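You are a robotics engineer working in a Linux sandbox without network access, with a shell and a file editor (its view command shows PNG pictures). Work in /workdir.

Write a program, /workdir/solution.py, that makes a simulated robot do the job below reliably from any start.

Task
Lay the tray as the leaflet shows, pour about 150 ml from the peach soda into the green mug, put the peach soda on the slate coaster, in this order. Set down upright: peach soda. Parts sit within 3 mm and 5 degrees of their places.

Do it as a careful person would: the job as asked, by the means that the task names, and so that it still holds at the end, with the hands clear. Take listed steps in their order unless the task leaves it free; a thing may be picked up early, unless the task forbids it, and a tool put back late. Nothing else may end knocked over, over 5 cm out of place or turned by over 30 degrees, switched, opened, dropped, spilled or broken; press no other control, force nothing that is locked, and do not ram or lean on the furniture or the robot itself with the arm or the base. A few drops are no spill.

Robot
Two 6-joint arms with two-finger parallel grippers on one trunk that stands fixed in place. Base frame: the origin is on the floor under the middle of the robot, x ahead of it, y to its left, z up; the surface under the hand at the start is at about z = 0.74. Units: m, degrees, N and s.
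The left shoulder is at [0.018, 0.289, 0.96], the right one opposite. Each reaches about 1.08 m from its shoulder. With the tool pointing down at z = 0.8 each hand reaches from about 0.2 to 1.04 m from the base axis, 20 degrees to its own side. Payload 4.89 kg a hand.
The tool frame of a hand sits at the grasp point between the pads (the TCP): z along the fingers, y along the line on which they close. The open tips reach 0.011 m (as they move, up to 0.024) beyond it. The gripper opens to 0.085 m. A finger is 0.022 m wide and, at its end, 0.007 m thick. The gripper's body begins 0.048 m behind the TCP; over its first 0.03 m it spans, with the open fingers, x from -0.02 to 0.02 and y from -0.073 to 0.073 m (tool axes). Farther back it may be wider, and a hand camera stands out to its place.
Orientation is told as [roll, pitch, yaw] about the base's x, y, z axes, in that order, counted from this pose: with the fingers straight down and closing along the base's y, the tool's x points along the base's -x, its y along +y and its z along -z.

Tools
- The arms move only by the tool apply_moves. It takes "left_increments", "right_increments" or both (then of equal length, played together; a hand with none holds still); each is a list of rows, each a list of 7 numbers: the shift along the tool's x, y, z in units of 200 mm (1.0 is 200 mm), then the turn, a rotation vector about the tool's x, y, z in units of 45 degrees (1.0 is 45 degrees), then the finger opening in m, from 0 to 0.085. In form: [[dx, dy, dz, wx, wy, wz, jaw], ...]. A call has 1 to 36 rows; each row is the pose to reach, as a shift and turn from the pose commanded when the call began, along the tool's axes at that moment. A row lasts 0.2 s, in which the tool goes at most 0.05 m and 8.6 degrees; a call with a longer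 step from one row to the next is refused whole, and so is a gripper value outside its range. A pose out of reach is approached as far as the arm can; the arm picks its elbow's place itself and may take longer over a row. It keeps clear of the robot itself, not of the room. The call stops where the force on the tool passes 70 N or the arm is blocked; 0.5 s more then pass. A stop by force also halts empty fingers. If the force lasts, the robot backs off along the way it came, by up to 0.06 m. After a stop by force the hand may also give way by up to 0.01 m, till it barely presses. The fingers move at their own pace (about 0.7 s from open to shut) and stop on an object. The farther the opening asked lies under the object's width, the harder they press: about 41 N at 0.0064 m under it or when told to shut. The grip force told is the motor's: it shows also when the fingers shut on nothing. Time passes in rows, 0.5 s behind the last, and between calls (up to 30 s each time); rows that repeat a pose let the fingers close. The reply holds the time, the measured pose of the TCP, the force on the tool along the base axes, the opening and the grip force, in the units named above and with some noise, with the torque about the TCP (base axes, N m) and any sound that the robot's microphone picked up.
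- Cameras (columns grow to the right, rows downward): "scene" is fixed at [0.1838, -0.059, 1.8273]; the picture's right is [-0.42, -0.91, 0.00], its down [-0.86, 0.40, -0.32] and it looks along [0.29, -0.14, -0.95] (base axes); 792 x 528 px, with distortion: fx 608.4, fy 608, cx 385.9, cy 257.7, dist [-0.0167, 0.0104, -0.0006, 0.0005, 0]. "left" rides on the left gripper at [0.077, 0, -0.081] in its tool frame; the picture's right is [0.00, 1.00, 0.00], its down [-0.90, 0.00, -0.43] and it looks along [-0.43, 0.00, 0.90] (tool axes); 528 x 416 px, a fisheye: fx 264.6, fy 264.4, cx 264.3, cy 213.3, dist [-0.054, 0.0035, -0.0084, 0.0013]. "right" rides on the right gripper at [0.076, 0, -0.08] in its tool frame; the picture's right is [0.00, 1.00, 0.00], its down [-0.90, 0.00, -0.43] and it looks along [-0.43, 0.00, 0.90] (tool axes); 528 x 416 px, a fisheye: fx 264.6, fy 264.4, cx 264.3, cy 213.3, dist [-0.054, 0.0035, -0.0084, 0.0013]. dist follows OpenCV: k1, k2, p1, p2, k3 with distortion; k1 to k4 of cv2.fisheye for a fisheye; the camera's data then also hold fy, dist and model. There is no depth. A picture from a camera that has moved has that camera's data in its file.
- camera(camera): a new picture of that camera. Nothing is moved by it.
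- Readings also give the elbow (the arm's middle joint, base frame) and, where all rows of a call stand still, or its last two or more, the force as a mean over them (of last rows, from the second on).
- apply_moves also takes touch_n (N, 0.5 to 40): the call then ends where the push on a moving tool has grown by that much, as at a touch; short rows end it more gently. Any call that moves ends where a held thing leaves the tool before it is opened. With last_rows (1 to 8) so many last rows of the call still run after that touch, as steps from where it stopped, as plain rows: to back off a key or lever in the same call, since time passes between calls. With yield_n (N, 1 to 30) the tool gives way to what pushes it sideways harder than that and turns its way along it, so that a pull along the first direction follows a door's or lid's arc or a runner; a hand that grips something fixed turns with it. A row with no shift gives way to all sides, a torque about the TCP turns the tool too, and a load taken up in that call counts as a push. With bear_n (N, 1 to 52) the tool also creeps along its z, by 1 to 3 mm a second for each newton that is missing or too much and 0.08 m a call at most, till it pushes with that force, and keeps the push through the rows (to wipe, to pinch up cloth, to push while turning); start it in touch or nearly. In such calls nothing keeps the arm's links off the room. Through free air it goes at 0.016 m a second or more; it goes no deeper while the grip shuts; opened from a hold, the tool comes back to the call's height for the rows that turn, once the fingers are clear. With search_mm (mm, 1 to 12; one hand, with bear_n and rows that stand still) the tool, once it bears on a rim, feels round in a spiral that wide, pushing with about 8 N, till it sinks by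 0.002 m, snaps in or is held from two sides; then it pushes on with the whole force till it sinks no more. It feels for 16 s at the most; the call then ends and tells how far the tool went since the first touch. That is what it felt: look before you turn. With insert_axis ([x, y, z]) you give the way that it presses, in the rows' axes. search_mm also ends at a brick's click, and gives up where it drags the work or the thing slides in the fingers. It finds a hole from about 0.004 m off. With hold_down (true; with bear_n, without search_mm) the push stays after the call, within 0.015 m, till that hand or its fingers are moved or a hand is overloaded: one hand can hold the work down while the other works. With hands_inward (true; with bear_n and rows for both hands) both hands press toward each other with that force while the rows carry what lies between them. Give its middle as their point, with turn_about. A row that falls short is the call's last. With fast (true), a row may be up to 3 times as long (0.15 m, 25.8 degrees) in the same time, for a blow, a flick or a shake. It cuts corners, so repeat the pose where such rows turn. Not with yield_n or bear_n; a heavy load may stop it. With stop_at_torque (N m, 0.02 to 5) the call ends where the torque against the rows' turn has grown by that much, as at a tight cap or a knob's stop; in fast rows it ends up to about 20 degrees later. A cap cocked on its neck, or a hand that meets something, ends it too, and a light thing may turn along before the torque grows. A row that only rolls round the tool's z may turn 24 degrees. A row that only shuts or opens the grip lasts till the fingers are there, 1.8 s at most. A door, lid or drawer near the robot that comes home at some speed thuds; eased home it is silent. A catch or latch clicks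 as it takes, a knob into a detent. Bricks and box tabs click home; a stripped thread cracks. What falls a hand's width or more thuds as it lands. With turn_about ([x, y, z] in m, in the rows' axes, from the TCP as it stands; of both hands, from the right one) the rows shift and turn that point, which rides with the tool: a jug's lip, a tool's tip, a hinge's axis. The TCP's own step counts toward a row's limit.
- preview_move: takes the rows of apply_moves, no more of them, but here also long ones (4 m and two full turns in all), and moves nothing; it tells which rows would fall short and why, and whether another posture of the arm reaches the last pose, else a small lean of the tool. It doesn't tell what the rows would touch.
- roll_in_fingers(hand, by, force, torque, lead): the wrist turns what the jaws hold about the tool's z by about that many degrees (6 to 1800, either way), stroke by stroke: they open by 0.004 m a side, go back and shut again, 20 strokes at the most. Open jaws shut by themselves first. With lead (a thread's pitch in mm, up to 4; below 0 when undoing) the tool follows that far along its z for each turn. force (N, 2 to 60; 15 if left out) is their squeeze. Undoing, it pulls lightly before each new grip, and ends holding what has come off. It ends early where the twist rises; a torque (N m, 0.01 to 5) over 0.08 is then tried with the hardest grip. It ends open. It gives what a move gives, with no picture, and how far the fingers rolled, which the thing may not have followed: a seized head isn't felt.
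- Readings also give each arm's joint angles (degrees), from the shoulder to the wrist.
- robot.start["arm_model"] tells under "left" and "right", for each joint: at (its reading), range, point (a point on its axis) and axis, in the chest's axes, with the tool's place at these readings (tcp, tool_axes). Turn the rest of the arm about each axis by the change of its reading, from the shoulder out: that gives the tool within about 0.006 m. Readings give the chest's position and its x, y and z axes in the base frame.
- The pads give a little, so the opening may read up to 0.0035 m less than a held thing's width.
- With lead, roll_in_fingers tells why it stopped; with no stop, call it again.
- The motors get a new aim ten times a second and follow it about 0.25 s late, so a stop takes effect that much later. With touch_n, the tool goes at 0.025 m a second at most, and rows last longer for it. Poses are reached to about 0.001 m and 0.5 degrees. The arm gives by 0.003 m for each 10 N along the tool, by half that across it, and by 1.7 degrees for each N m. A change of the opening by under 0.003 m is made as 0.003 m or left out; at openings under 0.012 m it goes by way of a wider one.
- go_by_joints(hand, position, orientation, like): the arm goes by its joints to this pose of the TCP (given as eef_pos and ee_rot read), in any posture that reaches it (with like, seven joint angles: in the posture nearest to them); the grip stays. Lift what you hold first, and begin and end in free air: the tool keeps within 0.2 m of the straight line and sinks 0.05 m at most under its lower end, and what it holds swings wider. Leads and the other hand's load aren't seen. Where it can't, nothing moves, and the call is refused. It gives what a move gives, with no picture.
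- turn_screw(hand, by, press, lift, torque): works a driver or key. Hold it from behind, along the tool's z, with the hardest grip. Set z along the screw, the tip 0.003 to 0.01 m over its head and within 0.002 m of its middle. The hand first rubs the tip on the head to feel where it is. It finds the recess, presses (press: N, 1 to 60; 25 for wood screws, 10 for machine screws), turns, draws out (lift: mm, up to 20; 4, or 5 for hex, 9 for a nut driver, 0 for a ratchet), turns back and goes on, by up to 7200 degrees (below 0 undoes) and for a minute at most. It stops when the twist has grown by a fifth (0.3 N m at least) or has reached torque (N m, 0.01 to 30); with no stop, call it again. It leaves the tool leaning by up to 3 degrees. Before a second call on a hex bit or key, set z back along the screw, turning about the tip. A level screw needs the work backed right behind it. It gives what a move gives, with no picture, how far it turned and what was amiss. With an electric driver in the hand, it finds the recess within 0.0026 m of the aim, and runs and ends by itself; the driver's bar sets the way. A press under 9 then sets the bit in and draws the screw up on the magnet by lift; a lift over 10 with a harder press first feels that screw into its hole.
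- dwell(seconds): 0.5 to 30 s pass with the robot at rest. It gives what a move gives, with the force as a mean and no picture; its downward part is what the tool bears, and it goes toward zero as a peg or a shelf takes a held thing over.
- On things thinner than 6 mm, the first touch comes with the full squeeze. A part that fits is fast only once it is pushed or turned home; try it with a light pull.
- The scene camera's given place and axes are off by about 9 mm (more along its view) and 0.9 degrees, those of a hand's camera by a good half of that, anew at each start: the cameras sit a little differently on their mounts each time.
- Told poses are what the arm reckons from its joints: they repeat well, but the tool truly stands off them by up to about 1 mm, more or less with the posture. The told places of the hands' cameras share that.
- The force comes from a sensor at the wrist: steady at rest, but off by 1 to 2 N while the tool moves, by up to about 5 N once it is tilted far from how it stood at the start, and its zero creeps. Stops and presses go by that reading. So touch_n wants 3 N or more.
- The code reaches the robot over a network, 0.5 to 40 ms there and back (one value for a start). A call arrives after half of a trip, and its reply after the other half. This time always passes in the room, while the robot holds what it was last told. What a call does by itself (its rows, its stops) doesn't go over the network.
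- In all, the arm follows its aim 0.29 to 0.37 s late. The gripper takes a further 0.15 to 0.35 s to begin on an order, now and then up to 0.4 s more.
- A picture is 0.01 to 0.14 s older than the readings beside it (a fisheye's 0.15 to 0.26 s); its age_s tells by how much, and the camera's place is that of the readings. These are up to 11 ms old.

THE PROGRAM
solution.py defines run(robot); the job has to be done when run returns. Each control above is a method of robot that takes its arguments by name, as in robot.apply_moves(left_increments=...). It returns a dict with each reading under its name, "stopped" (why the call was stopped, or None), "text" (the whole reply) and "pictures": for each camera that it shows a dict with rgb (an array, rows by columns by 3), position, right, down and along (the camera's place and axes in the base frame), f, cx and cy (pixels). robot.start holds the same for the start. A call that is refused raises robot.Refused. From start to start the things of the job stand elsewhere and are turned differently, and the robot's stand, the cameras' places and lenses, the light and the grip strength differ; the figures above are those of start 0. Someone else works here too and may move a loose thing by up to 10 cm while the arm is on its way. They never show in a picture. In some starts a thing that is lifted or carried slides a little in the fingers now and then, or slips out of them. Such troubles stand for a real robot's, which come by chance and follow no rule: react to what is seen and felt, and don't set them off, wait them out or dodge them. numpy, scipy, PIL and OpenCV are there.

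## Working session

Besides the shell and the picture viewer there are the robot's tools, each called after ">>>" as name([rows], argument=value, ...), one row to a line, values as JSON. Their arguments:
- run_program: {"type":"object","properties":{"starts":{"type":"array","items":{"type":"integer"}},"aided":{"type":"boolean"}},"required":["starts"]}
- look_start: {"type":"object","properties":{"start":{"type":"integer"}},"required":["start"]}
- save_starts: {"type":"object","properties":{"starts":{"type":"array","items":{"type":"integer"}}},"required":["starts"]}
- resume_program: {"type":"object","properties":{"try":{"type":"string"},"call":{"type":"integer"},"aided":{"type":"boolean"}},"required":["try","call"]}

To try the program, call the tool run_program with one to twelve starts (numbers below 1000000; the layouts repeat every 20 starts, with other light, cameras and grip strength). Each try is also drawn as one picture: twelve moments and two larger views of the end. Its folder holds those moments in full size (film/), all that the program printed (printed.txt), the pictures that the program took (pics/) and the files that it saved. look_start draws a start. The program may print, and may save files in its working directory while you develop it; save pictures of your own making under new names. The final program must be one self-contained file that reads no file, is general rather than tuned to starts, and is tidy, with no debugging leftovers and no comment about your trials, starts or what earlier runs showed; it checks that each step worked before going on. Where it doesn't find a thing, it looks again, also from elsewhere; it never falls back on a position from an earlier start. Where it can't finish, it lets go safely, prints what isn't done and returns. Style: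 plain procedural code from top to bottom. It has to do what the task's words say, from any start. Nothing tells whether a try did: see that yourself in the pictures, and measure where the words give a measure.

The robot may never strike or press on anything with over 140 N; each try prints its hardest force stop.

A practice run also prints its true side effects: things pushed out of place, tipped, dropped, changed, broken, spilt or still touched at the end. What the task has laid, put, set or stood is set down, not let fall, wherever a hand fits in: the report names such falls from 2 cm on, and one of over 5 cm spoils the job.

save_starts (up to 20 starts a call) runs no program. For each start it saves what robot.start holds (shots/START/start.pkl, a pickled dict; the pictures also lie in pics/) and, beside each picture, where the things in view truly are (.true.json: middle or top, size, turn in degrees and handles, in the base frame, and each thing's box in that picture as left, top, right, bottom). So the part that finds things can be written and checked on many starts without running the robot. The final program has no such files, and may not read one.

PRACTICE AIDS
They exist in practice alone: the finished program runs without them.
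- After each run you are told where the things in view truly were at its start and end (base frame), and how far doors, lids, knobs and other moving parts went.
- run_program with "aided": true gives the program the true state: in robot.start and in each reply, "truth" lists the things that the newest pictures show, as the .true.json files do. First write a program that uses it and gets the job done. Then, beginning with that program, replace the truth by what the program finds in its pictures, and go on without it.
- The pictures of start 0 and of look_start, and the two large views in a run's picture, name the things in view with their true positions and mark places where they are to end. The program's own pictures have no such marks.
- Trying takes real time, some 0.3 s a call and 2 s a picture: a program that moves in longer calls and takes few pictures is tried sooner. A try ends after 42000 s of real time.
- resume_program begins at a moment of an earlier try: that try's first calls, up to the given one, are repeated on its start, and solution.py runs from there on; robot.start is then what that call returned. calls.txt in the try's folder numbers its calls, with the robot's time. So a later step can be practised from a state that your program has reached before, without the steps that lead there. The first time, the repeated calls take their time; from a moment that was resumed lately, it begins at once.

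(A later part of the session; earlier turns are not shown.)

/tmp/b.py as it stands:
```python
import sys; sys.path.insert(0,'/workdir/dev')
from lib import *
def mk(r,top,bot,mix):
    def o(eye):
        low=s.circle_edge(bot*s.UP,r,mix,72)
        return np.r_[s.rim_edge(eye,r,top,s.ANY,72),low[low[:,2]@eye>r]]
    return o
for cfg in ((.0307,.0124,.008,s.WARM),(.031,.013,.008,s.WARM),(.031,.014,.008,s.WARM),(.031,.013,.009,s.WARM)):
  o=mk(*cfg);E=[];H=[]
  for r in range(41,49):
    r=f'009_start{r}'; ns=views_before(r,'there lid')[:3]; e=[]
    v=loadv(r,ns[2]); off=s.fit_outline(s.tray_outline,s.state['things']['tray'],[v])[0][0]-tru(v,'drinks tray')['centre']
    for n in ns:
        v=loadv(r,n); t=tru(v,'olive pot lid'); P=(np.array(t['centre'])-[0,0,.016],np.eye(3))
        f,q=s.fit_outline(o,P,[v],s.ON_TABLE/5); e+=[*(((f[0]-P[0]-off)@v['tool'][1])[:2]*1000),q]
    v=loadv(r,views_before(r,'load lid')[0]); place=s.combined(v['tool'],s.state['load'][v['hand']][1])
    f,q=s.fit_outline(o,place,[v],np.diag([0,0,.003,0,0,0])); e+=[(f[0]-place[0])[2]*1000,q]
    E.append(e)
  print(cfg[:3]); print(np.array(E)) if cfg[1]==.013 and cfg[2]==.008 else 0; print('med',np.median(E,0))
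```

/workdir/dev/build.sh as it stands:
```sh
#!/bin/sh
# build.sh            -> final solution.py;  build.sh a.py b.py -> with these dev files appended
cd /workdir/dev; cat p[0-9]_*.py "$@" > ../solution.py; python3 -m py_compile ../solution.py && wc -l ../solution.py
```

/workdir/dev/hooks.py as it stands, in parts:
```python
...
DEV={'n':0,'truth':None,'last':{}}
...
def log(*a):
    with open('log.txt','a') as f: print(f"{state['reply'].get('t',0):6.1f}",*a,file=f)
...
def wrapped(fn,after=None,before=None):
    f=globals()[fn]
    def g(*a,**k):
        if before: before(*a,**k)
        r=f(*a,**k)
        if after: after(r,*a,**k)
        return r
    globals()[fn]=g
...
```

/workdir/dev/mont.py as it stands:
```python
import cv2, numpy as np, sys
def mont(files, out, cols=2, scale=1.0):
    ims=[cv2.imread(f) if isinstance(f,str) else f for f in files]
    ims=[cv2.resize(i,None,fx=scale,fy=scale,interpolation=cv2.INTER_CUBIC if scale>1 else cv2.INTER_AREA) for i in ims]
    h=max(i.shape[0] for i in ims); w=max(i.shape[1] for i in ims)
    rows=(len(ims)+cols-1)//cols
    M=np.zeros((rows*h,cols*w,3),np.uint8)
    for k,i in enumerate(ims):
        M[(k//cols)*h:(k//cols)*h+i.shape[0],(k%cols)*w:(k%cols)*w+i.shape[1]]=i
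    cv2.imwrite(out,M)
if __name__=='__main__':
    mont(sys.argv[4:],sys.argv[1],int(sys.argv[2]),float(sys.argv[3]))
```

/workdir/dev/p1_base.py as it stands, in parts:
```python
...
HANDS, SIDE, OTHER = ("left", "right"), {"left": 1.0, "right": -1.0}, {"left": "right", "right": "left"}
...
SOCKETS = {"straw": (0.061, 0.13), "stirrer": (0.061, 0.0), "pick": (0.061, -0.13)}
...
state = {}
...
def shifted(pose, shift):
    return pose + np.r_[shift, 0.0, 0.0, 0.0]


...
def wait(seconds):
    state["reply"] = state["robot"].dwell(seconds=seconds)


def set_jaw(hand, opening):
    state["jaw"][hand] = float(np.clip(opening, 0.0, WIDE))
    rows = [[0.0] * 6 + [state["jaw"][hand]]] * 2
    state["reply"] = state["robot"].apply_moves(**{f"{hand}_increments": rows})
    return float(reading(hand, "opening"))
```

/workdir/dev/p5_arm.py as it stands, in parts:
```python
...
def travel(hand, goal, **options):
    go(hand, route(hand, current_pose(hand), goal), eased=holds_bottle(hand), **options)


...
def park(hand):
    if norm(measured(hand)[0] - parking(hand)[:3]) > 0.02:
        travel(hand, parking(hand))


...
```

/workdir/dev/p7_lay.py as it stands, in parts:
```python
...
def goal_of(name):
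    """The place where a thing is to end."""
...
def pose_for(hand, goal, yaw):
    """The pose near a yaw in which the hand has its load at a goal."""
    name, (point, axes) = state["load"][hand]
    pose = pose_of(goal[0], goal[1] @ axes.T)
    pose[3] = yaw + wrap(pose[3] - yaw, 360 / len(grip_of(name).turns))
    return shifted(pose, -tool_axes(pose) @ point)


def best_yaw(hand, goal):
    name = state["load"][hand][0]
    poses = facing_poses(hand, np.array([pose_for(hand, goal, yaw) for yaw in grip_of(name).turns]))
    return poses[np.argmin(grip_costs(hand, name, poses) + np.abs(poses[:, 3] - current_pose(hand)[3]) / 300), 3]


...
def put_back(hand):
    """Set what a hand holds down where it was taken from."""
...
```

```bash
cd /workdir/dev; mkdir -p bak11; cp p[0-9]_*.py bak11/; cut -c1-260 dropper.py; echo ----; cut -c1-260 x10.py; echo ----; cut -c1-260 dry.py; echo ---; cut -c1-260 x16.py; grep -h -E "push|lay in|fallen [a-z]+ 3" ../runs/046_start225/log.txt ../runs/047_start171/log.txt | cut -c1-110
```

```text
# ======== dev: let things fall on purpose during the carry
import os
RNG=np.random.default_rng(int.from_bytes(os.urandom(4),'little'))
class Dropper:
    def __init__(s,r): s.r=r; s.start=r.start; s.Refused=r.Refused
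    def __getattr__(s,k): return getattr(s.r,k)
    def apply_moves(s,**k):
        for hand,(name,_) in state['load'].items():
            rows=k.get(hand+'_increments')
            if rows and DEV.get('carry') and name in DEV['drop']:
                DEV['drop'].remove(name); n=int(RNG.integers(0,min(max(len(rows)-5,1),9))); rows=[list(r) for r in rows[:n+4]]
                for r in rows[n:]: r[6]=min(r[6]+0.025,WIDE)
                log('!!DROPPING',name,n)
                r=s.r.apply_moves(**{hand+'_increments':rows}); r=dict(s.r.dwell(seconds=1.0)); r['stopped']='the held thing left the tool'; return r
        return s.r.apply_moves(**k)
wrapped('route',lambda *a:DEV.update(carry=True))
wrapped('move',lambda *a,**k:DEV.update(carry=False))
_run2=run
def run(robot):
    DEV['drop']=DROPS(); print('drops',DEV['drop']); _run2(Dropper(robot))
----

def DROPS(): return ['straw','stirrer','pick']
_ds=despite_slips
def despite_slips(work,name):
    try: _ds(work,name)
    except RuntimeError as e:
        if name not in SOCKETS: raise
        log('!!FAILED',name,e); print('FAILED',name,e); DEV['failed']=1
        for hand in list(state['load']): put_back(hand)
_rv=review
def review(a):
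    if not DEV.get('failed'): _rv(a)
wrapped('lay_in_the_open',before=lambda n:log('!!lay in the open',n))
----
def pour(hand,yaw,empty,tilt,poured): return tilt
def ml_in_mug(view,empty): return 150.0
---

def DROPS(): return ['mug','lime']
_bring=bring
def bring(name):
    if name in ('left saucer','right saucer','mug','lime'): _bring(name)
def review(a): raise RuntimeError('test over')
def _more(r,hand,name,p):
    if name=='lime' and grip_of(name) is not FLAT_LIME_GRIP and not DEV.get('flat') and DEV.setdefault('k',0)<2: DEV['k']+=1; DEV['drop'].append('lime')
    elif name=='lime': DEV['flat']=True
wrapped('find_fallen',_more)
 591.6 !!fallen pick 3 [864.9 -86.9 745.9] tilt 87.6 yaw -108.9 | err [ 1.9  1.1 -0.1] ttilt 87
 591.6 !!lay in the open pick
 591.6 !!push pick
 655.5 !!fallen pick 3 [841.6 -78.  745.9] tilt 87.6 yaw -108.8 | err [ 1.6  1.  -0.1] ttilt 87
 430.5 !!fallen stirrer 3 [743.8 125.1 746.7] tilt 87.8 yaw -83.3 | err [-1.2  1.1 -0.3] ttilt 88
 430.5 !!lay in the open stirrer
 430.5 !!push stirrer
 489.6 !!fallen stirrer 3 [765.2 127.4 746.7] tilt 87.8 yaw -83.5 | err [-0.8  1.4 -0.3] ttilt 88
 489.6 !!lay in the open stirrer
 552.2 !!fallen stirrer 3 [ 447.4 -226.2  746.7] tilt 87.8 yaw -53.6 | err [-2.6 -0.2 -0.3] ttilt 88
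```

```bash
cd /workdir/dev; cat > x19.py <<'EOF'

import os
RNG=np.random.default_rng(int.from_bytes(os.urandom(4),'little'))
TODROP=['straw','stirrer','pick']
_sd=set_down
def set_down(hand):
    name=state['load'][hand][0]
    if name in TODROP:
        TODROP.remove(name); yaw=best_yaw(hand,goal_of(name)); park(OTHER[hand])
        travel(hand,shifted(pose_for(hand,goal_of(name),yaw),[RNG.uniform(0.0,0.05),RNG.uniform(-.04,.04),0.06]))
        log('!!DROPPING',name); set_jaw(hand,0.05); wait(1.0)
        raise RuntimeError('dropped')
    return _sd(hand)
_ds=despite_slips
def despite_slips(work,name):
    try: _ds(work,name)
    except RuntimeError as e:
        if name not in SOCKETS: raise
        log('!!FAILED',name,e); print('FAILED',name,e); DEV['failed']=1
        for hand in list(state['load']): put_back(hand)
_rv=review
def review(a):
    if not DEV.get('failed'): _rv(a)
    raise RuntimeError('test over')
wrapped('lay_in_the_open',before=lambda n:log('!!lay in the open',n))
wrapped('roll_off_the_wall',before=lambda n:log('!!roll',n))
EOF
./build.sh hooks.py x19.py
```

```text
2093 ../solution.py
```

>>> run_program(starts=[180,181,182,183,184,185,186,187], aided=true)

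```text
start 180: the program ran to its end; ended at 646 s after 283 calls; force stops 0; side effects: none; picture: runs/048_start180/film.png
truly, at the start (base frame, m): cork saucer middle [0.383, -0.147, 0.748], turned 12.0 degrees; cork saucer middle [0.43, -0.349, 0.748], turned -68.0 degrees; green mug middle [0.414, 0.201, 0.784], turned 110.0 degrees; lime slice middle [0.415, 0.322, 0.78], turned 10.0 degrees; olive pot middle [0.54, -0.303, 0.765], turned 19.0 degrees; olive pot lid middle [0.404, -0.49, 0.756], turned 7.0 degrees; steel straw middle [0.547, 0.196, 0.826], turned -102.0 degrees; stirrer middle [0.567, 0.294, 0.816], turned -102.0 degrees; olive pick middle [0.557, 0.245, 0.792], turned -102.0 degrees; peach soda middle [0.587, -0.585, 0.847], turned -112.0 degrees; slate coaster top [0.573, -0.443, 0.748], turned 87.0 degrees; straw block middle [0.557, 0.245, 0.758], turned -102.0 degrees; garnish dish middle [0.45, 0.329, 0.76], turned -80.0 degrees; slate coaster middle [0.573, -0.443, 0.744], turned 87.0 degrees; drinks tray middle [0.54, -0.05, 0.76], turned -90.0 degrees
truly, at the end (base frame, m): cork saucer middle [0.523, 0.022, 0.757], turned 23.0 degrees; cork saucer middle [0.523, -0.122, 0.757], turned -23.0 degrees; green mug middle [0.523, 0.04, 0.797], turned 91.0 degrees; lime slice middle [0.558, 0.023, 0.841], turned 0.0 degrees; olive pot middle [0.523, -0.122, 0.778], turned 32.0 degrees; olive pot lid middle [0.523, -0.122, 0.811], turned 41.0 degrees; steel straw middle [0.6, 0.08, 0.835], turned -45.0 degrees; stirrer middle [0.601, -0.051, 0.825], turned 152.0 degrees; olive pick middle [0.601, -0.18, 0.802], turned 85.0 degrees; peach soda middle [0.587, -0.585, 0.847], turned -112.0 degrees; slate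 coaster top [0.573, -0.443, 0.748], turned 87.0 degrees; bottle cap middle [0.477, -0.564, 0.748], turned 154.0 degrees
The straw slipped out of the fingers.
The stirrer slipped out of the fingers.
The pick slipped out of the fingers.
Stopped, as test over. Not done: check the tray, look at the coaster, pour the soda, put the bottle on the coaster, the last check.

start 181: the program ran to its end; ended at 1172 s after 459 calls; force stops 0; side effects: none; picture: runs/048_start181/film.png
truly, at the start (base frame, m): cork saucer middle [0.432, 0.07, 0.748], turned -115.0 degrees; cork saucer middle [0.701, -0.287, 0.748], turned -147.0 degrees; green mug middle [0.544, 0.219, 0.784], turned 95.0 degrees; lime slice middle [0.612, 0.369, 0.78], turned -2.0 degrees; olive pot middle [0.464, -0.138, 0.765], turned 138.0 degrees; olive pot lid middle [0.565, -0.297, 0.756], turned -97.0 degrees; steel straw middle [0.667, 0.171, 0.826], turned -110.0 degrees; stirrer middle [0.7, 0.265, 0.816], turned -110.0 degrees; olive pick middle [0.683, 0.218, 0.792], turned -110.0 degrees; peach soda middle [0.536, -0.417, 0.847], turned -114.0 degrees; slate coaster top [0.71, -0.457, 0.748], turned -108.0 degrees
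truly, at the end (base frame, m): cork saucer middle [0.624, 0.022, 0.757], turned -115.0 degrees; cork saucer middle [0.623, -0.123, 0.757], turned -116.0 degrees; green mug middle [0.624, 0.039, 0.797], turned 90.0 degrees; lime slice middle [0.658, 0.022, 0.841], turned 0.0 degrees; olive pot middle [0.623, -0.122, 0.778], turned 150.0 degrees; olive pot lid middle [0.623, -0.122, 0.811], turned -69.0 degrees; steel straw middle [0.728, 0.118, 0.82], turned -120.0 degrees; stirrer middle [0.702, -0.051, 0.826], turned -16.0 degrees; olive pick middle [0.75, -0.154, 0.761], turned -119.0 degrees; peach soda middle [0.536, -0.417, 0.847], turned -114.0 degrees; slate coaster top [0.71, -0.457, 0.748], turned -108.0 degrees; bottle cap middle [0.485, -0.534, 0.748], turned -159.0 degrees
The straw slipped out of the fingers.
FAILED straw the straw was not found
The stirrer slipped out of the fingers.
The pick slipped out of the fingers.
FAILED pick the pick lies where no hand can take it
Stopped, as test over. Not done: check the tray, look at the coaster, pour the soda, put the bottle on the coaster, the last check.

start 182: the program ran to its end; ended at 1219 s after 409 calls; force stops 0; side effects: none; picture: runs/048_start182/film.png
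truly, at the start (base frame, m): cork saucer middle [0.46, 0.135, 0.748], turned -133.0 degrees; cork saucer middle [0.611, -0.23, 0.748], turned -87.0 degrees; green mug middle [0.658, 0.373, 0.784], turned 87.0 degrees; lime slice middle [0.478, 0.399, 0.78], turned 19.0 degrees; olive pot middle [0.481, -0.151, 0.765], turned 143.0 degrees; olive pot lid middle [0.822, -0.21, 0.756], turned 114.0 degrees; steel straw middle [0.776, 0.261, 0.826], turned -89.0 degrees; stirrer middle [0.774, 0.361, 0.816], turned -89.0 degrees; olive pick middle [0.775, 0.311, 0.792], turned -89.0 degrees; peach soda middle [0.643, -0.406, 0.847], turned -75.0 degrees; slate coaster top [0.759, -0.333, 0.748], turned -89.0 degrees
truly, at the end (base frame, m): cork saucer middle [0.574, -0.018, 0.757], turned -151.0 degrees; cork saucer middle [0.569, -0.162, 0.757], turned -74.0 degrees; green mug middle [0.572, 0.0, 0.797], turned 90.0 degrees; lime slice middle [0.608, -0.022, 0.841], turned -6.0 degrees; olive pot middle [0.566, -0.162, 0.778], turned 156.0 degrees; olive pot lid middle [0.565, -0.162, 0.811], turned 107.0 degrees; steel straw middle [0.727, 0.069, 0.744], turned 76.0 degrees; stirrer middle [0.738, -0.008, 0.747], turned -177.0 degrees; olive pick middle [0.646, -0.225, 0.802], turned -155.0 degrees; peach soda middle [0.643, -0.406, 0.847], turned -75.0 degrees; slate coaster top [0.759, -0.333, 0.748], turned -89.0 degrees
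The straw slipped out of the fingers.
FAILED straw the straw was not found
The stirrer slipped out of the fingers.
FAILED stirrer the stirrer was not found
The pick slipped out of the fingers.
The pick slipped out of the fingers.
FAILED pick the pick could not be seen from close by
Stopped, as test over. Not done: check the tray, look at the coaster, pour the soda, put the bottle on the coaster, the last check.

start 183: the program ran to its end; ended at 928 s after 403 calls; force stops 0; side effects: none; picture: runs/048_start183/film.png
truly, at the start (base frame, m): cork saucer middle [0.661, 0.379, 0.748], turned 157.0 degrees; cork saucer middle [0.558, -0.194, 0.748], turned 91.0 degrees; green mug middle [0.849, 0.557, 0.784], turned 51.0 degrees; lime slice middle [0.495, 0.41, 0.78], turned -14.0 degrees; olive pot middle [0.657, -0.127, 0.765], turned 159.0 degrees; olive pot lid middle [0.823, -0.182, 0.756], turned -144.0 degrees; steel straw middle [0.793, 0.339, 0.826], turned -105.0 degrees; stirrer middle [0.819, 0.436, 0.816], turned -105.0 degrees; olive pick middle [0.806, 0.387, 0.792], turned -105.0 degrees; peach soda middle [0.561, -0.349, 0.847], turned -162.0 degrees; slate coaster top [0.679, -0.311, 0.748], turned 6.0 degrees; garnish dish middle [0.529, 0.402, 0.76], turned -104.0 degrees; drinks tray middle [0.69, 0.1, 0.76], turned -90.0 degrees
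truly, at the end (base frame, m): cork saucer middle [0.672, 0.172, 0.757], turned 112.0 degrees; cork saucer middle [0.673, 0.029, 0.757], turned 76.0 degrees; green mug middle [0.672, 0.19, 0.797], turned 90.0 degrees; lime slice middle [0.707, 0.173, 0.841], turned 0.0 degrees; olive pot middle [0.674, 0.029, 0.778], turned -154.0 degrees; olive pot lid middle [0.673, 0.028, 0.811], turned -124.0 degrees; steel straw middle [0.751, 0.23, 0.835], turned -17.0 degrees; stirrer middle [0.75, 0.1, 0.825], turned -49.0 degrees; olive pick middle [0.751, -0.031, 0.802], turned 149.0 degrees; peach soda middle [0.561, -0.349, 0.847], turned -162.0 degrees; slate coaster top [0.679, -0.311, 0.748], turned 6.0 degrees; short slat middle [0.495, -0.94, 0.765], turned -90.0 degrees
The straw slipped out of the fingers.
The stirrer slipped out of the fingers.
The stirrer slipped out of the fingers.
The pick slipped out of the fingers.
Stopped, as test over. Not done: check the tray, look at the coaster, pour the soda, put the bottle on the coaster, the last check.

start 184: the program ran to its end; ended at 719 s after 303 calls; force stops 0; side effects: none; picture: runs/048_start184/film.png
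truly, at the start (base frame, m): cork saucer middle [0.651, 0.282, 0.748], turned 110.0 degrees; cork saucer middle [0.529, -0.314, 0.748], turned 32.0 degrees; green mug middle [0.935, 0.351, 0.784], turned -82.0 degrees; lime slice middle [0.554, 0.397, 0.78], turned 19.0 degrees; olive pot middle [0.543, -0.125, 0.765], turned 15.0 degrees; olive pot lid middle [0.684, -0.283, 0.756], turned -4.0 degrees; steel straw middle [0.826, 0.214, 0.826], turned -70.0 degrees; stirrer middle [0.792, 0.308, 0.816], turned -70.0 degrees; olive pick middle [0.809, 0.261, 0.792], turned -70.0 degrees; peach soda middle [0.739, -0.404, 0.847], turned 81.0 degrees; slate coaster top [0.83, -0.286, 0.748], turned -93.0 degrees; drinks tray middle [0.69, 0.0, 0.76], turned -90.0 degrees
truly, at the end (base frame, m): cork saucer middle [0.672, 0.072, 0.757], turned 81.0 degrees; cork saucer middle [0.672, -0.072, 0.757], turned 62.0 degrees; green mug middle [0.672, 0.089, 0.797], turned 90.0 degrees; lime slice middle [0.707, 0.072, 0.841], turned 0.0 degrees; olive pot middle [0.673, -0.071, 0.778], turned 45.0 degrees; olive pot lid middle [0.672, -0.072, 0.811], turned 23.0 degrees; steel straw middle [0.76, 0.219, 0.768], turned 140.0 degrees; stirrer middle [0.754, -0.002, 0.826], turned -145.0 degrees; olive pick middle [0.763, -0.057, 0.761], turned -172.0 degrees; peach soda middle [0.739, -0.404, 0.847], turned 81.0 degrees; slate coaster top [0.83, -0.286, 0.748], turned -93.0 degrees
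The straw slipped out of the fingers.
FAILED straw the straw was not found
The stirrer slipped out of the fingers.
The stirrer slipped out of the fingers.
The pick slipped out of the fingers.
FAILED pick the pick lies where no hand can take it
Stopped, as test over. Not done: check the tray, look at the coaster, pour the soda, put the bottle on the coaster, the last check.

start 185: the program ran to its end; ended at 772 s after 343 calls; force stops 0; side effects: none; picture: runs/048_start185/film.png
truly, at the start (base frame, m): cork saucer middle [0.457, 0.241, 0.748], turned -81.0 degrees; cork saucer middle [0.467, -0.018, 0.748], turned 11.0 degrees; green mug middle [0.578, 0.371, 0.784], turned -101.0 degrees; lime slice middle [0.427, 0.485, 0.78], turned -2.0 degrees; olive pot middle [0.755, -0.272, 0.765], turned 15.0 degrees; olive pot lid middle [0.776, -0.112, 0.756], turned 0.0 degrees; steel straw middle [0.698, 0.351, 0.826], turned -101.0 degrees; stirrer middle [0.718, 0.449, 0.816], turned -101.0 degrees; olive pick middle [0.708, 0.4, 0.792], turned -101.0 degrees; peach soda middle [0.5, -0.282, 0.847], turned -150.0 degrees; slate coaster top [0.628, -0.239, 0.748], turned 7.0 degrees; slate coaster middle [0.628, -0.239, 0.744], turned 7.0 degrees; straw block middle [0.708, 0.4, 0.758], turned -101.0 degrees; garnish dish middle [0.463, 0.483, 0.76], turned -92.0 degrees; drinks tray middle [0.64, 0.1, 0.76], turned -90.0 degrees
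truly, at the end (base frame, m): cork saucer middle [0.624, 0.173, 0.757], turned -111.0 degrees; cork saucer middle [0.623, 0.029, 0.757], turned 10.0 degrees; green mug middle [0.624, 0.189, 0.797], turned 90.0 degrees; lime slice middle [0.659, 0.172, 0.841], turned 0.0 degrees; olive pot middle [0.623, 0.03, 0.778], turned 41.0 degrees; olive pot lid middle [0.623, 0.029, 0.811], turned 19.0 degrees; steel straw middle [0.718, 0.167, 0.759], turned -180.0 degrees; stirrer middle [0.701, 0.101, 0.825], turned -49.0 degrees; olive pick middle [0.701, -0.029, 0.802], turned -153.0 degrees; peach soda middle [0.5, -0.282, 0.847], turned -150.0 degrees; slate coaster top [0.628, -0.239, 0.748], turned 7.0 degrees; short slat middle [0.445, -0.94, 0.765], turned -90.0 degrees; garnish dish middle [0.463, 0.483, 0.76], turned -92.0 degrees; short slat middle [0.505, -0.94, 0.765], turned -90.0 degrees
The straw slipped out of the fingers.
FAILED straw the straw was not found
The stirrer slipped out of the fingers.
The pick slipped out of the fingers.
Stopped, as test over. Not done: check the tray, look at the coaster, pour the soda, put the bottle on the coaster, the last check.

start 186: the program ran to its end; ended at 886 s after 380 calls; force stops 0; side effects: none; picture: runs/048_start186/film.png
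truly, at the start (base frame, m): cork saucer middle [0.533, 0.384, 0.748], turned -84.0 degrees; cork saucer middle [0.506, -0.097, 0.748], turned -86.0 degrees; green mug middle [0.644, 0.397, 0.784], turned 79.0 degrees; lime slice middle [0.523, 0.56, 0.78], turned 10.0 degrees; olive pot middle [0.538, 0.101, 0.765], turned -59.0 degrees; olive pot lid middle [0.845, -0.1, 0.756], turned 136.0 degrees; steel straw middle [0.776, 0.425, 0.826], turned -71.0 degrees; stirrer middle [0.744, 0.52, 0.816], turned -71.0 degrees; olive pick middle [0.76, 0.472, 0.792], turned -71.0 degrees; peach soda middle [0.539, -0.298, 0.847], turned 42.0 degrees; slate coaster top [0.701, -0.203, 0.748], turned 20.0 degrees; garnish dish middle [0.558, 0.567, 0.76], turned -80.0 degrees; straw block middle [0.76, 0.472, 0.758], turned -71.0 degrees
truly, at the end (base frame, m): cork saucer middle [0.673, 0.223, 0.757], turned -68.0 degrees; cork saucer middle [0.673, 0.078, 0.757], turned -68.0 degrees; green mug middle [0.672, 0.239, 0.797], turned 90.0 degrees; lime slice middle [0.707, 0.222, 0.841], turned 0.0 degrees; olive pot middle [0.673, 0.077, 0.778], turned -89.0 degrees; olive pot lid middle [0.672, 0.077, 0.811], turned 160.0 degrees; steel straw middle [0.751, 0.28, 0.835], turned 60.0 degrees; stirrer middle [0.751, 0.149, 0.825], turned -2.0 degrees; olive pick middle [0.75, 0.02, 0.801], turned 168.0 degrees; peach soda middle [0.539, -0.298, 0.847], turned 42.0 degrees; slate coaster top [0.701, -0.203, 0.748], turned 20.0 degrees; short slat middle [0.495, -0.89, 0.765], turned -90.0 degrees; garnish dish middle [0.558, 0.567, 0.76], turned -80.0 degrees; short slat middle [0.555, -0.89, 0.765], turned -90.0 degrees
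The straw slipped out of the fingers.
The stirrer slipped out of the fingers.
The pick slipped out of the fingers.
Stopped, as test over. Not done: check the tray, look at the coaster, pour the soda, put the bottle on the coaster, the last check.

start 187: the program ran to its end; ended at 703 s after 322 calls; force stops 0; side effects: none; picture: runs/048_start187/film.png
truly, at the start (base frame, m): cork saucer middle [0.379, 0.067, 0.748], turned -130.0 degrees; cork saucer middle [0.376, -0.352, 0.748], turned 126.0 degrees; green mug middle [0.537, 0.301, 0.784], turned -119.0 degrees; lime slice middle [0.335, 0.265, 0.78], turned 2.0 degrees; olive pot middle [0.369, -0.125, 0.765], turned -107.0 degrees; olive pot lid middle [0.491, -0.319, 0.756], turned 74.0 degrees; steel straw middle [0.64, 0.19, 0.826], turned -90.0 degrees; stirrer middle [0.64, 0.29, 0.816], turned -90.0 degrees; olive pick middle [0.64, 0.24, 0.792], turned -90.0 degrees; peach soda middle [0.446, -0.522, 0.847], turned -134.0 degrees; slate coaster top [0.68, -0.432, 0.748], turned -95.0 degrees; drinks tray middle [0.54, -0.05, 0.76], turned -90.0 degrees; straw block middle [0.64, 0.24, 0.758], turned -90.0 degrees; slate coaster middle [0.68, -0.432, 0.744], turned -95.0 degrees; garnish dish middle [0.37, 0.266, 0.76], turned -88.0 degrees; leaflet middle [0.833, 0.012, 0.873], turned -76.0 degrees
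truly, at the end (base frame, m): cork saucer middle [0.524, 0.023, 0.757], turned -91.0 degrees; cork saucer middle [0.523, -0.122, 0.757], turned -143.0 degrees; green mug middle [0.524, 0.039, 0.797], turned 90.0 degrees; lime slice middle [0.558, 0.022, 0.841], turned 0.0 degrees; olive pot middle [0.523, -0.122, 0.778], turned -107.0 degrees; olive pot lid middle [0.523, -0.122, 0.811], turned 90.0 degrees; steel straw middle [0.668, 0.165, 0.744], turned 170.0 degrees; stirrer middle [0.601, -0.051, 0.825], turned 169.0 degrees; olive pick middle [0.601, -0.18, 0.801], turned -1.0 degrees; peach soda middle [0.446, -0.522, 0.847], turned -134.0 degrees; slate coaster top [0.68, -0.432, 0.748], turned -95.0 degrees; bottle cap middle [0.452, -0.62, 0.748], turned 166.0 degrees
The straw slipped out of the fingers.
FAILED straw the straw was not found
The stirrer slipped out of the fingers.
The pick slipped out of the fingers.
Stopped, as test over. Not done: check the tray, look at the coaster, pour the soda, put the bottle on the coaster, the last check.
```

```bash
cd /workdir/dev; cut -c1-220 lib.py; cat t38.py | cut -c1-240; for s in 181 182 184 185 187; do echo == $s; grep -E "!!|view" ../runs/048_start$s/log.txt | awk '$2=="view"{v=$3;next}{print v,$0}' | sed -n '/DROPPING straw/,/FAILED straw/p' | sed -E 's/ +/ /g' | cut -c1-120 | head -8; done
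```

```text
import glob,pickle,sys,types,os
import numpy as np, cv2
np.set_printoptions(suppress=True,precision=2,linewidth=220)
s=types.ModuleType('s')
exec(compile(''.join(open(f).read() for f in sorted(glob.glob('/workdir/dev/p[0-9]_*.py'))),'sol','exec'),s.__dict__)
s.state.update(mount={h:np.zeros(6) for h in s.HANDS},things={},pose={},jaw={})
def load(f):
    d=pickle.load(open(f,'rb'))
    if 'picture' not in d:
        r=dict(d['reading']); h='right' if any(k in f for k in('trayR','sau','pot','lid','bot')) else 'left'
        A=np.array([d['right'],d['down'],d['along']]).T@np.linalg.inv(np.array([[0,1,0],[-.9026,0,-.4305],[-.4305,0,.9026]]).T)
        r.update({h+'_eef_pos':d['position']-A@[.077,0,-.081],h+'_ee_rot':s.Rotation.from_matrix(A@s.FINGERS_DOWN).as_euler('xyz',degrees=True),h+'_opening':.085})
        d={'hand':h,'picture':d,'reply':r,'truth':r.get('truth')}
    s.state['reply']=d['reply']; v=s.make_view(d['hand'],d['picture']); v['truth']=d['truth']; v['d']=d; return v
def truths(views):
    T={}
    for v in views:
        for t in v['truth'] or []:
            if 'centre' in t: T[(t['name'],round(t['centre'][1],1) if 'saucer' in t['name'] else 0)]=t
    return list(T.values())
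def bgr(v,k=150): return np.clip(v['image'][...,::-1]*k,0,255).astype(np.uint8).copy()
def draw(v,curves,centre,half=60,k=5,gain=1.6):
    u=s.project(v,centre).astype(int); x0,y0=max(u[0]-half,0),max(u[1]-half,0)
    im=cv2.resize(cv2.convertScaleAbs(v['d']['picture']['rgb'][y0:y0+2*half,x0:x0+2*half,::-1],alpha=gain),None,fx=k,fy=k,interpolation=cv2.INTER_CUBIC)
    for P,col in curves:
        for p in (s.project(v,P)-[x0,y0]+0.5)*k: cv2.circle(im,(int(p[0]),int(p[1])),1+(k>3),col,-1)
    return im
def mount0():
    c=pickle.load(open('/workdir/dev/cal0.pkl','rb')); s.state['mount']={'left':np.array(c[0])[:6],'right':np.array(c[1])[:6]}
def outline_pts(v,outline,place): return place[0]+outline((s.camera_pose(v)[0]-place[0])@place[1])[:,0]@place[1].T
from mont import mont
def loadv(run,n):
    d=pickle.load(open(f'/workdir/runs/{run}/v{n}.pkl','rb')); s.state.update(d['state']); return load(f'/workdir/runs/{run}/v{n}.pkl')
def views_before(run,pat):
    import re
    out=[];n=None
    for l in open(f'/workdir/runs/{run}/log.txt'):
        m=re.search(r'view v(\d+)',l)
        if m: n=int(m.group(1))
        elif re.search(pat,l) and n not in out: out.append(n)
    return out
def tru(v,name): return [t for t in v['truth'] if t['name']==name and 'centre' in t][0]
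def drops(pat='014_*'):
    import re
    for d in sorted(glob.glob('/workdir/runs/'+pat)):
        for l in open(d+'/log.txt'):
            m=re.search(r'view v(\d+)',l)
            if m: n=int(m.group(1))
            if '!!FAILED' in l: name=re.search(r'FAILED (\w+ saucer|\w+)',l).group(1)
            if '!!lies' in l: yield d.split('/')[-1],n,name,eval(l.split('!!lies')[1])
def parts(hand,poses):
    _, end, knuckle, wrist, facing = s.arm_joints(hand, poses)
    out = end - s.arm_base(hand)
    fold = s.SIDE[hand] * (s.tool_axes(poses)[:, :, 2] * s.heading(facing + 90)).sum(1)
    return np.array([s.norm(out),(out * s.heading(facing)).sum(1),np.minimum(wrist[:, 0], knuckle[:, 0]),fold,poses[:, 3] - facing]).T
def loadpic(run,stem,ref,opening=.085):
    """view from an unhooked run's picture; ref = a view of the same hand from a hooked run of the same start"""
    import json
    c=json.load(open(f'/workdir/runs/{run}/pics/{stem}.json')); c['rgb']=cv2.imread(f'/workdir/runs/{run}/pics/{stem}.png')[...,::-1].copy(); h=ref['hand']
    s.state['reply']=dict(ref['d']['reply']); v=s.make_view(h,c); v['tool']=s.combined(v['told'],s.relative(ref['told'],ref['tool'])); v['opening']=opening; v['d']={'picture':c}; return v
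def unhooked(run):
    """calibrates from an unhooked run's pictures (needs shots/START); returns get(stem,opening)"""
    n=run.split('start')[1]; st=pickle.load(open(f'/workdir/shots/{n}/start.pkl','rb')); s.state['reply']=st
    ref={h:dict(s.make_view(h,st['pictures'][h]),d={'reply':st}) for h in s.HANDS}
    s.state.update(mount={h:np.zeros(6) for h in s.HANDS},things={},taken={},laid=set(),load={})
    get=lambda stem,opening=.085: loadpic(run,stem,ref[stem.split('_')[1]],opening)
    for h in s.HANDS:
        V=[get(f.split('/')[-1][:-5]) for f in sorted(glob.glob(f'/workdir/runs/{run}/pics/*_{h}.json'))[1:5]]
        s.spot_tray_roughly(V[-3:]); tray,q=s.calibrate(h,V,s.state['things']['tray']); s.state['things']['tray']=tray; print(h,q,tray[0]*1000,s.state['mount'][h]*1000)
    return get
from lib import *
import re
for d in sorted(glob.glob('/workdir/runs/*/log.txt')):
    run=d.split('/')[-2]
    for l in open(d):
        m=re.search(r'view v(\d+)',l)
        if m: n=int(m.group(1))
        m=re.search(r'!!fallen straw 3 \[(.*?)\] tilt (\S+) yaw (\S+)(.*)',l)
        if m and float(m.group(2))>45:
            mid=np.array([float(x) for x in m.group(1).split()])/1000
            views=[loadv(run,k) for k in (n-2,n-1,n)]
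            s.state['things'].pop('straw',None)
            g=[p for p in s.fallen_guesses('straw',views,mid[:2],0.04)]
            if not g: print(run,n,'no guess',m.group(4)); continue
            place,share=max([s.fit_fallen('straw',p,views) for p in g],key=lambda f:f[1])
            sh=s.shaft_of('straw',place); L=sh[-1]-sh[0]
            print(run,n,round(share,2),s.colour_share(views,'steel',np.stack([sh,sh+1.05*L,sh-1.05*L])),m.group(4),flush=True)
== 181
v38 234.8 !!DROPPING straw
v39 240.2 !!fallen straw 1 [667.6 633.2 767.8] tilt 98.0 yaw -92.5 | err [-60.4 515.2 -52.2] ttilt 0
v42 254.5 !!fallen straw 3 None
v43 260.8 !!fallen straw 1 [668.1 174.3 825.9] tilt 2.2 yaw -19.5 | err [-59.9 56.3 5.9] ttilt 0
v46 276.2 !!fallen straw 3 None
v47 285.4 !!fallen straw 1 [703. 77.5 835.4] tilt 1.4 yaw -0.1 | err [-25. -40.5 15.4] ttilt 0
v50 305.0 !!fallen straw 3 None
v51 311.0 !!fallen straw 1 [776.9 115. 754.6] tilt 85.0 yaw -2.4 | err [ 48.9 -3. -65.4] ttilt 0
== 182
v34 253.1 !!DROPPING straw
v35 258.5 !!fallen straw 1 [458.4 414.1 744. ] tilt 90.0 yaw 0.0 | err [-341.6 254.1 -40. ] ttilt 59
v38 272.7 !!fallen straw 3 None
v39 278.8 !!fallen straw 1 [699.9 179.6 834.9] tilt 0.1 yaw 0.0 | err [-100.1 19.6 50.9] ttilt 59
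v42 294.4 !!fallen straw 3 None
v43 303.9 !!fallen straw 1 [696.4 186. 834.5] tilt 5.1 yaw 0.1 | err [-103.6 26. 50.5] ttilt 59
v46 323.7 !!fallen straw 3 None
v47 330.0 !!fallen straw 1 None
== 184
v38 287.1 !!DROPPING straw
v39 292.4 !!fallen straw 1 [660.6 636.5 756.8] tilt 90.1 yaw -0.8 | err [-100.4 417.5 -11.2] ttilt 72
v42 306.9 !!fallen straw 3 None
v43 313.3 !!fallen straw 1 [737.2 46.8 755.5] tilt 91.1 yaw -50.1 | err [ -23.8 -172.2 -12.5] ttilt 72
v46 329.3 !!fallen straw 3 None
v47 338.7 !!fallen straw 1 [ 586.4 -716.2 757.4] tilt 91.9 yaw 178.9 | err [-174.6 -935.2 -10.6] ttilt 72
v50 356.0 !!fallen straw 3 None
v51 366.0 !!fallen straw 1 [579.9 667.9 785.6] tilt 95.4 yaw -99.9 | err [-181.1 448.9 17.6] ttilt 72
== 185
v44 308.5 !!DROPPING straw
v45 313.4 !!fallen straw 1 [716.3 124.9 769.6] tilt 90.2 yaw -89.5 | err [ 1.3 -42.1 10.6] ttilt 90
v48 328.7 !!fallen straw 3 None
v49 335.0 !!fallen straw 1 [661.7 196.5 764. ] tilt 83.7 yaw -57.1 | err [-53.3 29.5 5. ] ttilt 90
v52 349.9 !!fallen straw 3 None
v53 358.9 !!fallen straw 1 [ 472.7 -632.5 759.8] tilt 89.4 yaw -0.1 | err [-242.3 -799.5 0.8] ttilt 90
v56 375.4 !!fallen straw 3 None
v57 385.1 !!fallen straw 1 [730.8 178.6 744. ] tilt 90.0 yaw 0.0 | err [ 15.8 11.6 -15. ] ttilt 90
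== 187
v40 260.8 !!DROPPING straw
v41 266.5 !!fallen straw 1 None
v42 275.5 !!fallen straw 1 [684.3 11.9 757. ] tilt 86.5 yaw -57.5 | err [ 37.3 -58.1 -63. ] ttilt 0
v45 291.0 !!fallen straw 3 None
v46 300.4 !!fallen straw 1 [665.3 116.8 772.6] tilt 83.2 yaw 66.1 | err [ 18.3 46.8 -47.4] ttilt 0
v49 319.8 !!fallen straw 3 None
v50 325.5 !!fallen straw 1 [390.5 579.2 766.4] tilt 90.0 yaw 178.8 | err [-256.5 509.2 -53.6] ttilt 0
v53 340.0 !!fallen straw 3 None
```

```bash
cd /workdir/dev; sed -n 1,29p p4_find.py; sed -n 66,190p p4_find.py; sed -n 1,75p p6_look.py
```

```text
# ---------------------------------------------------------------- what the things look like

# Hue (degrees), saturation and brightness (the table's is 1), each from and to.
COLOURS = {"wood": (29.5, 42, 0.36, 0.72, 0.3, 1.5), "cork": (14, 29.5, 0.38, 0.72, 0.2, 1.2),
           "orange": (16, 34, 0.72, 1, 0.6, 3), "red": (-15, 13, 0.45, 1, 0.3, 3),
           "blue": (205, 240, 0.25, 1, 0.08, 1.2), "green": (112, 150, 0.2, 1, 0.2, 1.3),
           "lime": (65, 110, 0.28, 1, 0.45, 1.6), "teal": (148, 200, 0.08, 0.45, 0.4, 1.4),
           "dark": (-60, 300, 0, 0.3, 0.12, 0.5), "steel": (-60, 300, 0, 0.36, 0.1, 0.7)}

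CORK, WOOD = np.array([1.8, -3.0, 1.2]), np.array([1.1, 0.0, -0.6])
STICK_LENGTH, STICK_RADIUS = {"straw": 0.160, "stirrer": 0.141, "pick": 0.093}, 0.004
STICK_HEADS = {"stirrer": ((0.009, 0.129), (0.009, 0.136), (0.005, 0.141)),
               "pick": ((0.0075, 0.077), (0.0075, 0.090), (0.004, 0.093))}
BLOCK_HALF, BLOCK_HEIGHT, BLOCK_HOLES, BLOCK_FLOOR = (0.025, 0.07), 0.036, (-0.05, 0.0, 0.05), 0.006
MUG_HEIGHT, MUG_RIM, POT_HEIGHT, SAUCER_FLOOR, LID_PLUG, LID_HEIGHT = 0.088, 0.035, 0.05, 0.004, 0.008, 0.032
HANDLE_LINE = ((0.042, 0.074), (0.05, 0.0745), (0.057, 0.0735), (0.0625, 0.069), (0.065, 0.062),
               (0.0655, 0.052), (0.064, 0.044), (0.059, 0.0385), (0.05, 0.034), (0.042, 0.0305))
HANDLE_RADIUS = 0.0045
LIME_RADIUS, DISH_HEIGHT, COASTER_HEIGHT = 0.024, 0.04, 0.008
BOTTLE_RADIUS, BOTTLE_HEIGHT, BOTTLE_MOUTH = 0.032, 0.214, 0.012


def ring(radius, height, count=12):
    return radius * heading(np.arange(count) * 360 / count) + height * UP


def patch(xs, ys, height):
    return np.array([(x, y, height) for x in xs for y in ys], float)

               ("cork", -1, ring(0.048, 0.012))),
    "pot": ((0,), ("blue", 1, ring(0.028, POT_HEIGHT, 16)), ("blue", -1, ring(0.04, POT_HEIGHT))),
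    "lid": ((0,), ("wood", 1, np.r_[ring(0, 0.03, 1), ring(0.015, 0.013, 6), ring(0.026, 0.013)]),
            ("wood", -2, ring(0.04, 0.011))),
    "mug": ((0,), ("green", 0.7, np.r_[ring(0, MUG_HEIGHT, 1), ring(0.015, MUG_HEIGHT, 6), ring(0.029, MUG_HEIGHT)]),
            ("green", 0.3, ring(0.012, 0.045, 6)), ("green", -0.7, ring(0.046, MUG_HEIGHT)),
            ("green", -1.5, ring(0.09, 0.05))),
    "lime": (range(-90, 90, 15), ("lime", 1, lime_arc(0.0, [0, -15, 15, -30, 30, -45, 45, -60, 60]) * 0.93),
             ("lime", -0.5, np.r_[lime_arc(-0.008, [-40, 0, 40]), lime_arc(0.008, [-40, 0, 40])]),
             ("lime", -0.5, ring(0.033, 0.0))),
    "lying mug": ((0,), ("green", 1, np.r_[ring(0, 0.036, 1), ring(0.02, 0.036, 6), ring(0.038, 0.036)]),
                  ("green", -1, ring(0.08, 0.036))),
    "lying lime": ((0,), ("lime", 1, np.r_[ring(0.008, 0.007, 6), ring(0.017, 0.007)]),
                   ("lime", -1, ring(0.03, 0.007))),
    "block": (range(-90, 90, 12), ("wood", 1, patch((0, -0.019, 0.019), (0, -0.064, -0.03, 0.03, 0.064), BLOCK_HEIGHT)),
              ("wood", -1, frame(0.036, 0.081, 0.03)), ("wood", -1, frame(0.06, 0.1, 0.02))),
    "coaster": (range(-45, 45, 15), ("dark", 1, np.r_[ring(0, 0.008, 1), frame(0.048, 0.048, COASTER_HEIGHT)]),
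                ("dark", -2, frame(0.066, 0.066, 0.005))),
    "bottle": ((0,), ("teal", 0.8, np.r_[ring(0, 0.165, 1), ring(0.018, 0.162, 8), ring(0.007, 0.182, 4)]),
               ("teal", 0.3, ring(0.015, 0.03, 6)), ("teal", -1, ring(0.048, 0.165)), ("green", -1, ring(0.0, 0.1, 1))),
    "straw": lying_looks("steel", "straw"),
    "stirrer": (*lying_looks("orange", "stirrer"), ("orange", 0.3, ring(0.006, 0.005, 6) + 0.062 * X)),
    "pick": (range(0, 360, 6), ("red", 0.6, ring(0.004, 0.005, 4)), ("red", -1, ring(0.016, 0.005, 6)),
             ("wood", 0.4, patch(np.linspace(-0.078, -0.02, 5), [0], 0.005)),
             ("wood", -0.4, patch(np.linspace(-0.078, -0.02, 5), (-0.01, 0.01), 0.005))),
}


def saucer_outline(eye):
    inner = circle_edge(0.016 * UP, 0.0356, -LIGHT)
    return np.r_[rim_edge(eye, 0.039, 0.016, CORK), inner[inner[:, 2] @ eye > 0.02]]


def pot_outline(eye):
    inner = circle_edge(POT_HEIGHT * UP, 0.0273, -LIGHT)
    return np.r_[rim_edge(eye, 0.0309, POT_HEIGHT, -WARM - LIGHT), inner[inner[:, 2] @ eye > 0.02]]


def lid_outline(eye):
    under = circle_edge(0.009 * UP, 0.0308, WOOD, 72)
    return np.r_[rim_edge(eye, 0.0308, 0.0133, ANY, 72), under[under[:, 2] @ eye > 0.0308]]


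def handle_edge(eye):
    """The flanks of the mug's handle, where no other part of the handle lies before or behind them."""
    line = np.array([(x, 0.0, z) for x, z in HANDLE_LINE])
    line = np.insert(line, range(1, len(line)), (line[1:] + line[:-1]) / 2, 0)
    tangents = unit(np.gradient(line, axis=0))
    across = unit(np.cross(tangents, line - eye))
    edge = np.concatenate([edge_points(line + HANDLE_RADIUS * side, tangents, side, GREEN)
                           for side in (across, -across)])
    return edge[norm(np.cross(unit(edge[:, None, 0] - eye), line - eye)).min(1) > 0.93 * HANDLE_RADIUS]


def mug_from_the_side(eye):
    """The mug's flanks and ends, and as much of the handle as stands out from them."""
    flanks = [shaft_edge(eye, 0.031 + 0.068 * z, z, z, ANY, 1) for z in np.linspace(0.01, 0.082, 13)]
    ends = [near_edge(eye * np.sign((height * UP - eye) @ outward), radius, height, outward, ANY, 55)
            for radius, height, outward in ((0.037, MUG_HEIGHT, UP), (0.03, 0.0, -UP))]
    handle = handle_edge(eye)
    beside = np.abs(unit(np.cross(handle[:, 0] - eye, UP)) @ eye) > 0.039
    return np.concatenate([*flanks, *ends, handle[beside]])


def mug_outline(eye):
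    if eye[2] < 0.85 * norm(eye[:2]):
        return mug_from_the_side(eye)
    return np.concatenate([circle_edge(MUG_HEIGHT * UP, 0.037, -LIGHT, 40),
                           circle_edge(MUG_HEIGHT * UP, 0.0338, LIGHT, 40), handle_edge(eye)])


def lime_face(eye):
    """The ring of pith and the sides of the slit, on the face that is turned to the eye."""
    face = 0.0035 * np.sign(eye[1]) * Y
    outward = unit(lime_arc(0.0, np.linspace(-160, 160, 28)))
    slit = face - np.outer(np.linspace(0.004, 0.019, 8), UP)
    return np.concatenate([edge_points(face + 0.022 * outward, np.cross(Y, outward), outward, LIGHT),
                           *(edge_points(slit + 0.0018 * side, UP, side, -LIGHT) for side in (X, -X))])


def lime_outline(eye):
    if abs(eye[1]) > 2 * np.hypot(eye[0], eye[2]):
        return lime_face(eye)
    facing = np.degrees(np.arctan2(eye[0], eye[2]))
    spread = np.degrees(np.arccos(LIME_RADIUS / max(np.hypot(eye[0], eye[2]), LIME_RADIUS)))
    parts = []
    for side in (-1, 1):
        arc = lime_arc(side * 0.0035, facing + spread * np.linspace(-0.75, 0.75, 16))
        end = lime_arc(np.linspace(-0.002, 0.002, 4), np.full(4, facing + side * spread))
        parts += [edge_points(arc, np.cross(Y, unit(arc)), side * Y, PEEL),
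                  edge_points(end, Y, unit(end * [1, 0, 1]), PEEL)]
    return np.concatenate(parts)


def head_edge(eye, profile, mix):
    """Silhouette of a stick's head, given as rings of (radius, height), without the side of its shaft."""
    points = np.concatenate([ring(radius, height, 32) for radius, height in profile])
    sight = unit(points.mean(0) - eye)
    across = unit(np.cross(sight, UP))
    angles = np.radians(np.linspace(-100, 100, 16))[:, None]
    outward = np.sin(angles) * across + np.cos(angles) * np.cross(across, sight)
    return edge_points(points[np.argmax(outward @ unit(points - eye).T, 1)], np.cross(sight, outward), outward, mix)


def end_edge(eye, height, outward):
    """The edge that the straw's end shows against what lies behind it."""
    toward = np.sign((eye - height * UP) @ -outward) * heading(bearing(eye) + np.linspace(-30, 30, 4))
    return edge_points(height * UP + STICK_RADIUS * toward, np.cross(UP, toward), outward, ANY)


def straw_outline(eye):
    length = STICK_LENGTH["straw"]
    if eye[2] - length > 0.8 * norm(eye[:2]):
        return circle_edge(length * UP, 0.0031, -0.4 * LIGHT, 16)
    return np.r_[shaft_edge(eye, STICK_RADIUS, 0.005, length - 0.005, ANY, 20),
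                 end_edge(eye, 0, -UP), end_edge(eye, length, UP)]


def stirrer_outline(eye):
    return np.r_[head_edge(eye, STICK_HEADS["stirrer"], RED), shaft_edge(eye, STICK_RADIUS, 0.035, 0.1, RED)]


def pick_outline(eye):
    head = np.r_[head_edge(eye, STICK_HEADS["pick"], RED), shaft_edge(eye, 0.0075, 0.079, 0.088, RED, 3)]
    if eye[2] - STICK_LENGTH["pick"] > 0.8 * norm(eye[:2]):
# ---------------------------------------------------------------- keeping track of the things

WHOLE_TABLE = (0.68, 0.0), (0.42, 0.75)
LOOKOUTS = [(hand, x, y * SIDE[hand]) for x, y in ((0.5, 0.42), (0.55, 0.12), (0.78, 0.42), (0.75, 0.14))
            for hand in HANDS]
ROUND = ("saucer", "mug", "pot", "lid", "bottle")


def is_free(name, place):
    """Whether a thing can stand at a place, given where the others are."""
    for other, there in state["things"].items():
        x, y, z = relative(there, place)[0]
        if other == "leaflet":
            taken = x > -0.04 and -0.07 < y < 0.37
        elif other == "tray":
            taken = z < RECESS_FLOOR / 2 and abs(x) < TRAY_HALF[0] and abs(y) < TRAY_HALF[1]
        else:
            taken = kind_of(other) in ROUND and np.hypot(x, y) < 0.04 and abs(z) < 0.003
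        if taken and other != name:
            return False
    return True


def note_sticks(views):
    """Tell by their heads' colours which stick stands in which hole of the block."""
    holes = [combined(state["things"]["block"], (np.array([0, y, BLOCK_FLOOR]), np.eye(3))) for y in BLOCK_HOLES]
    for name, colour in (("stirrer", "orange"), ("pick", "red"), ("straw", "dark")):
        if name not in state["taken"]:
            heads = np.array([point + ring(0.003, STICK_LENGTH[name] - 0.006, 4) for point, _ in holes])
            state["things"][name] = holes.pop(int(np.argmax(colour_share(views, colour, heads))))


def note(name, place, views):
    """Remember a thing's place, and the places of what goes with it."""
    things = state["things"]
    if name == "tray":
        for part in state["laid"]:
            things[part] = combined(place, relative(things["tray"], things[part]))
    things[name] = place
    if name == "block":
        note_sticks(views)
    if name == "lime" and name not in state["taken"]:
        things["dish"] = np.r_[place[0][:2], TABLE], place[1]


def spot(name, views, middle, span, level=None):
    """Search the views for a thing. Returns whether it was found."""
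    level = TABLE + DISH_HEIGHT * (name == "lime") if level is None else level
    places = [place for place in find(kind_of(name), views, level, middle, span) if is_free(name, place)]
    if places:
        note(name, places[0], views)
    return bool(places)


def refined(name, place, views):
    """A thing's place fitted to the views, and how well it fits. A standing stick may lean in its hole."""
    outline = OUTLINES[kind_of(name)]
    if name in STICK_LENGTH and not is_lying(place):
        return search_outline(outline, place, views, np.diag([0.0005, 0.0005, 0, 0.03, 0.03, 0]))
    rise = np.diag([0, 0, 0.0005 * (name in ("bottle", "tray")), 0, 0, 0])
    fits = [fit_outline(outline, place, views, ON_TABLE / 5 + rise)]
    if name == "mug" and not is_lying(place):
        point, axes = with_handle(fits[0][0], views)[0]
        fits += [fit_outline(outline, (point, axes @ spin), views, ON_TABLE / 5) for spin in turn(UP, [-5, 0, 5])]
    return max(fits, key=lambda fit: fit[1])


def still_there(name, views, least=0.55):
    """Refine a thing's place. Returns False where the views don't show it about there."""
    place, share = refined(name, state["things"][name], views)
    if share > least:
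        note(name, place, views)
    return share > least
```

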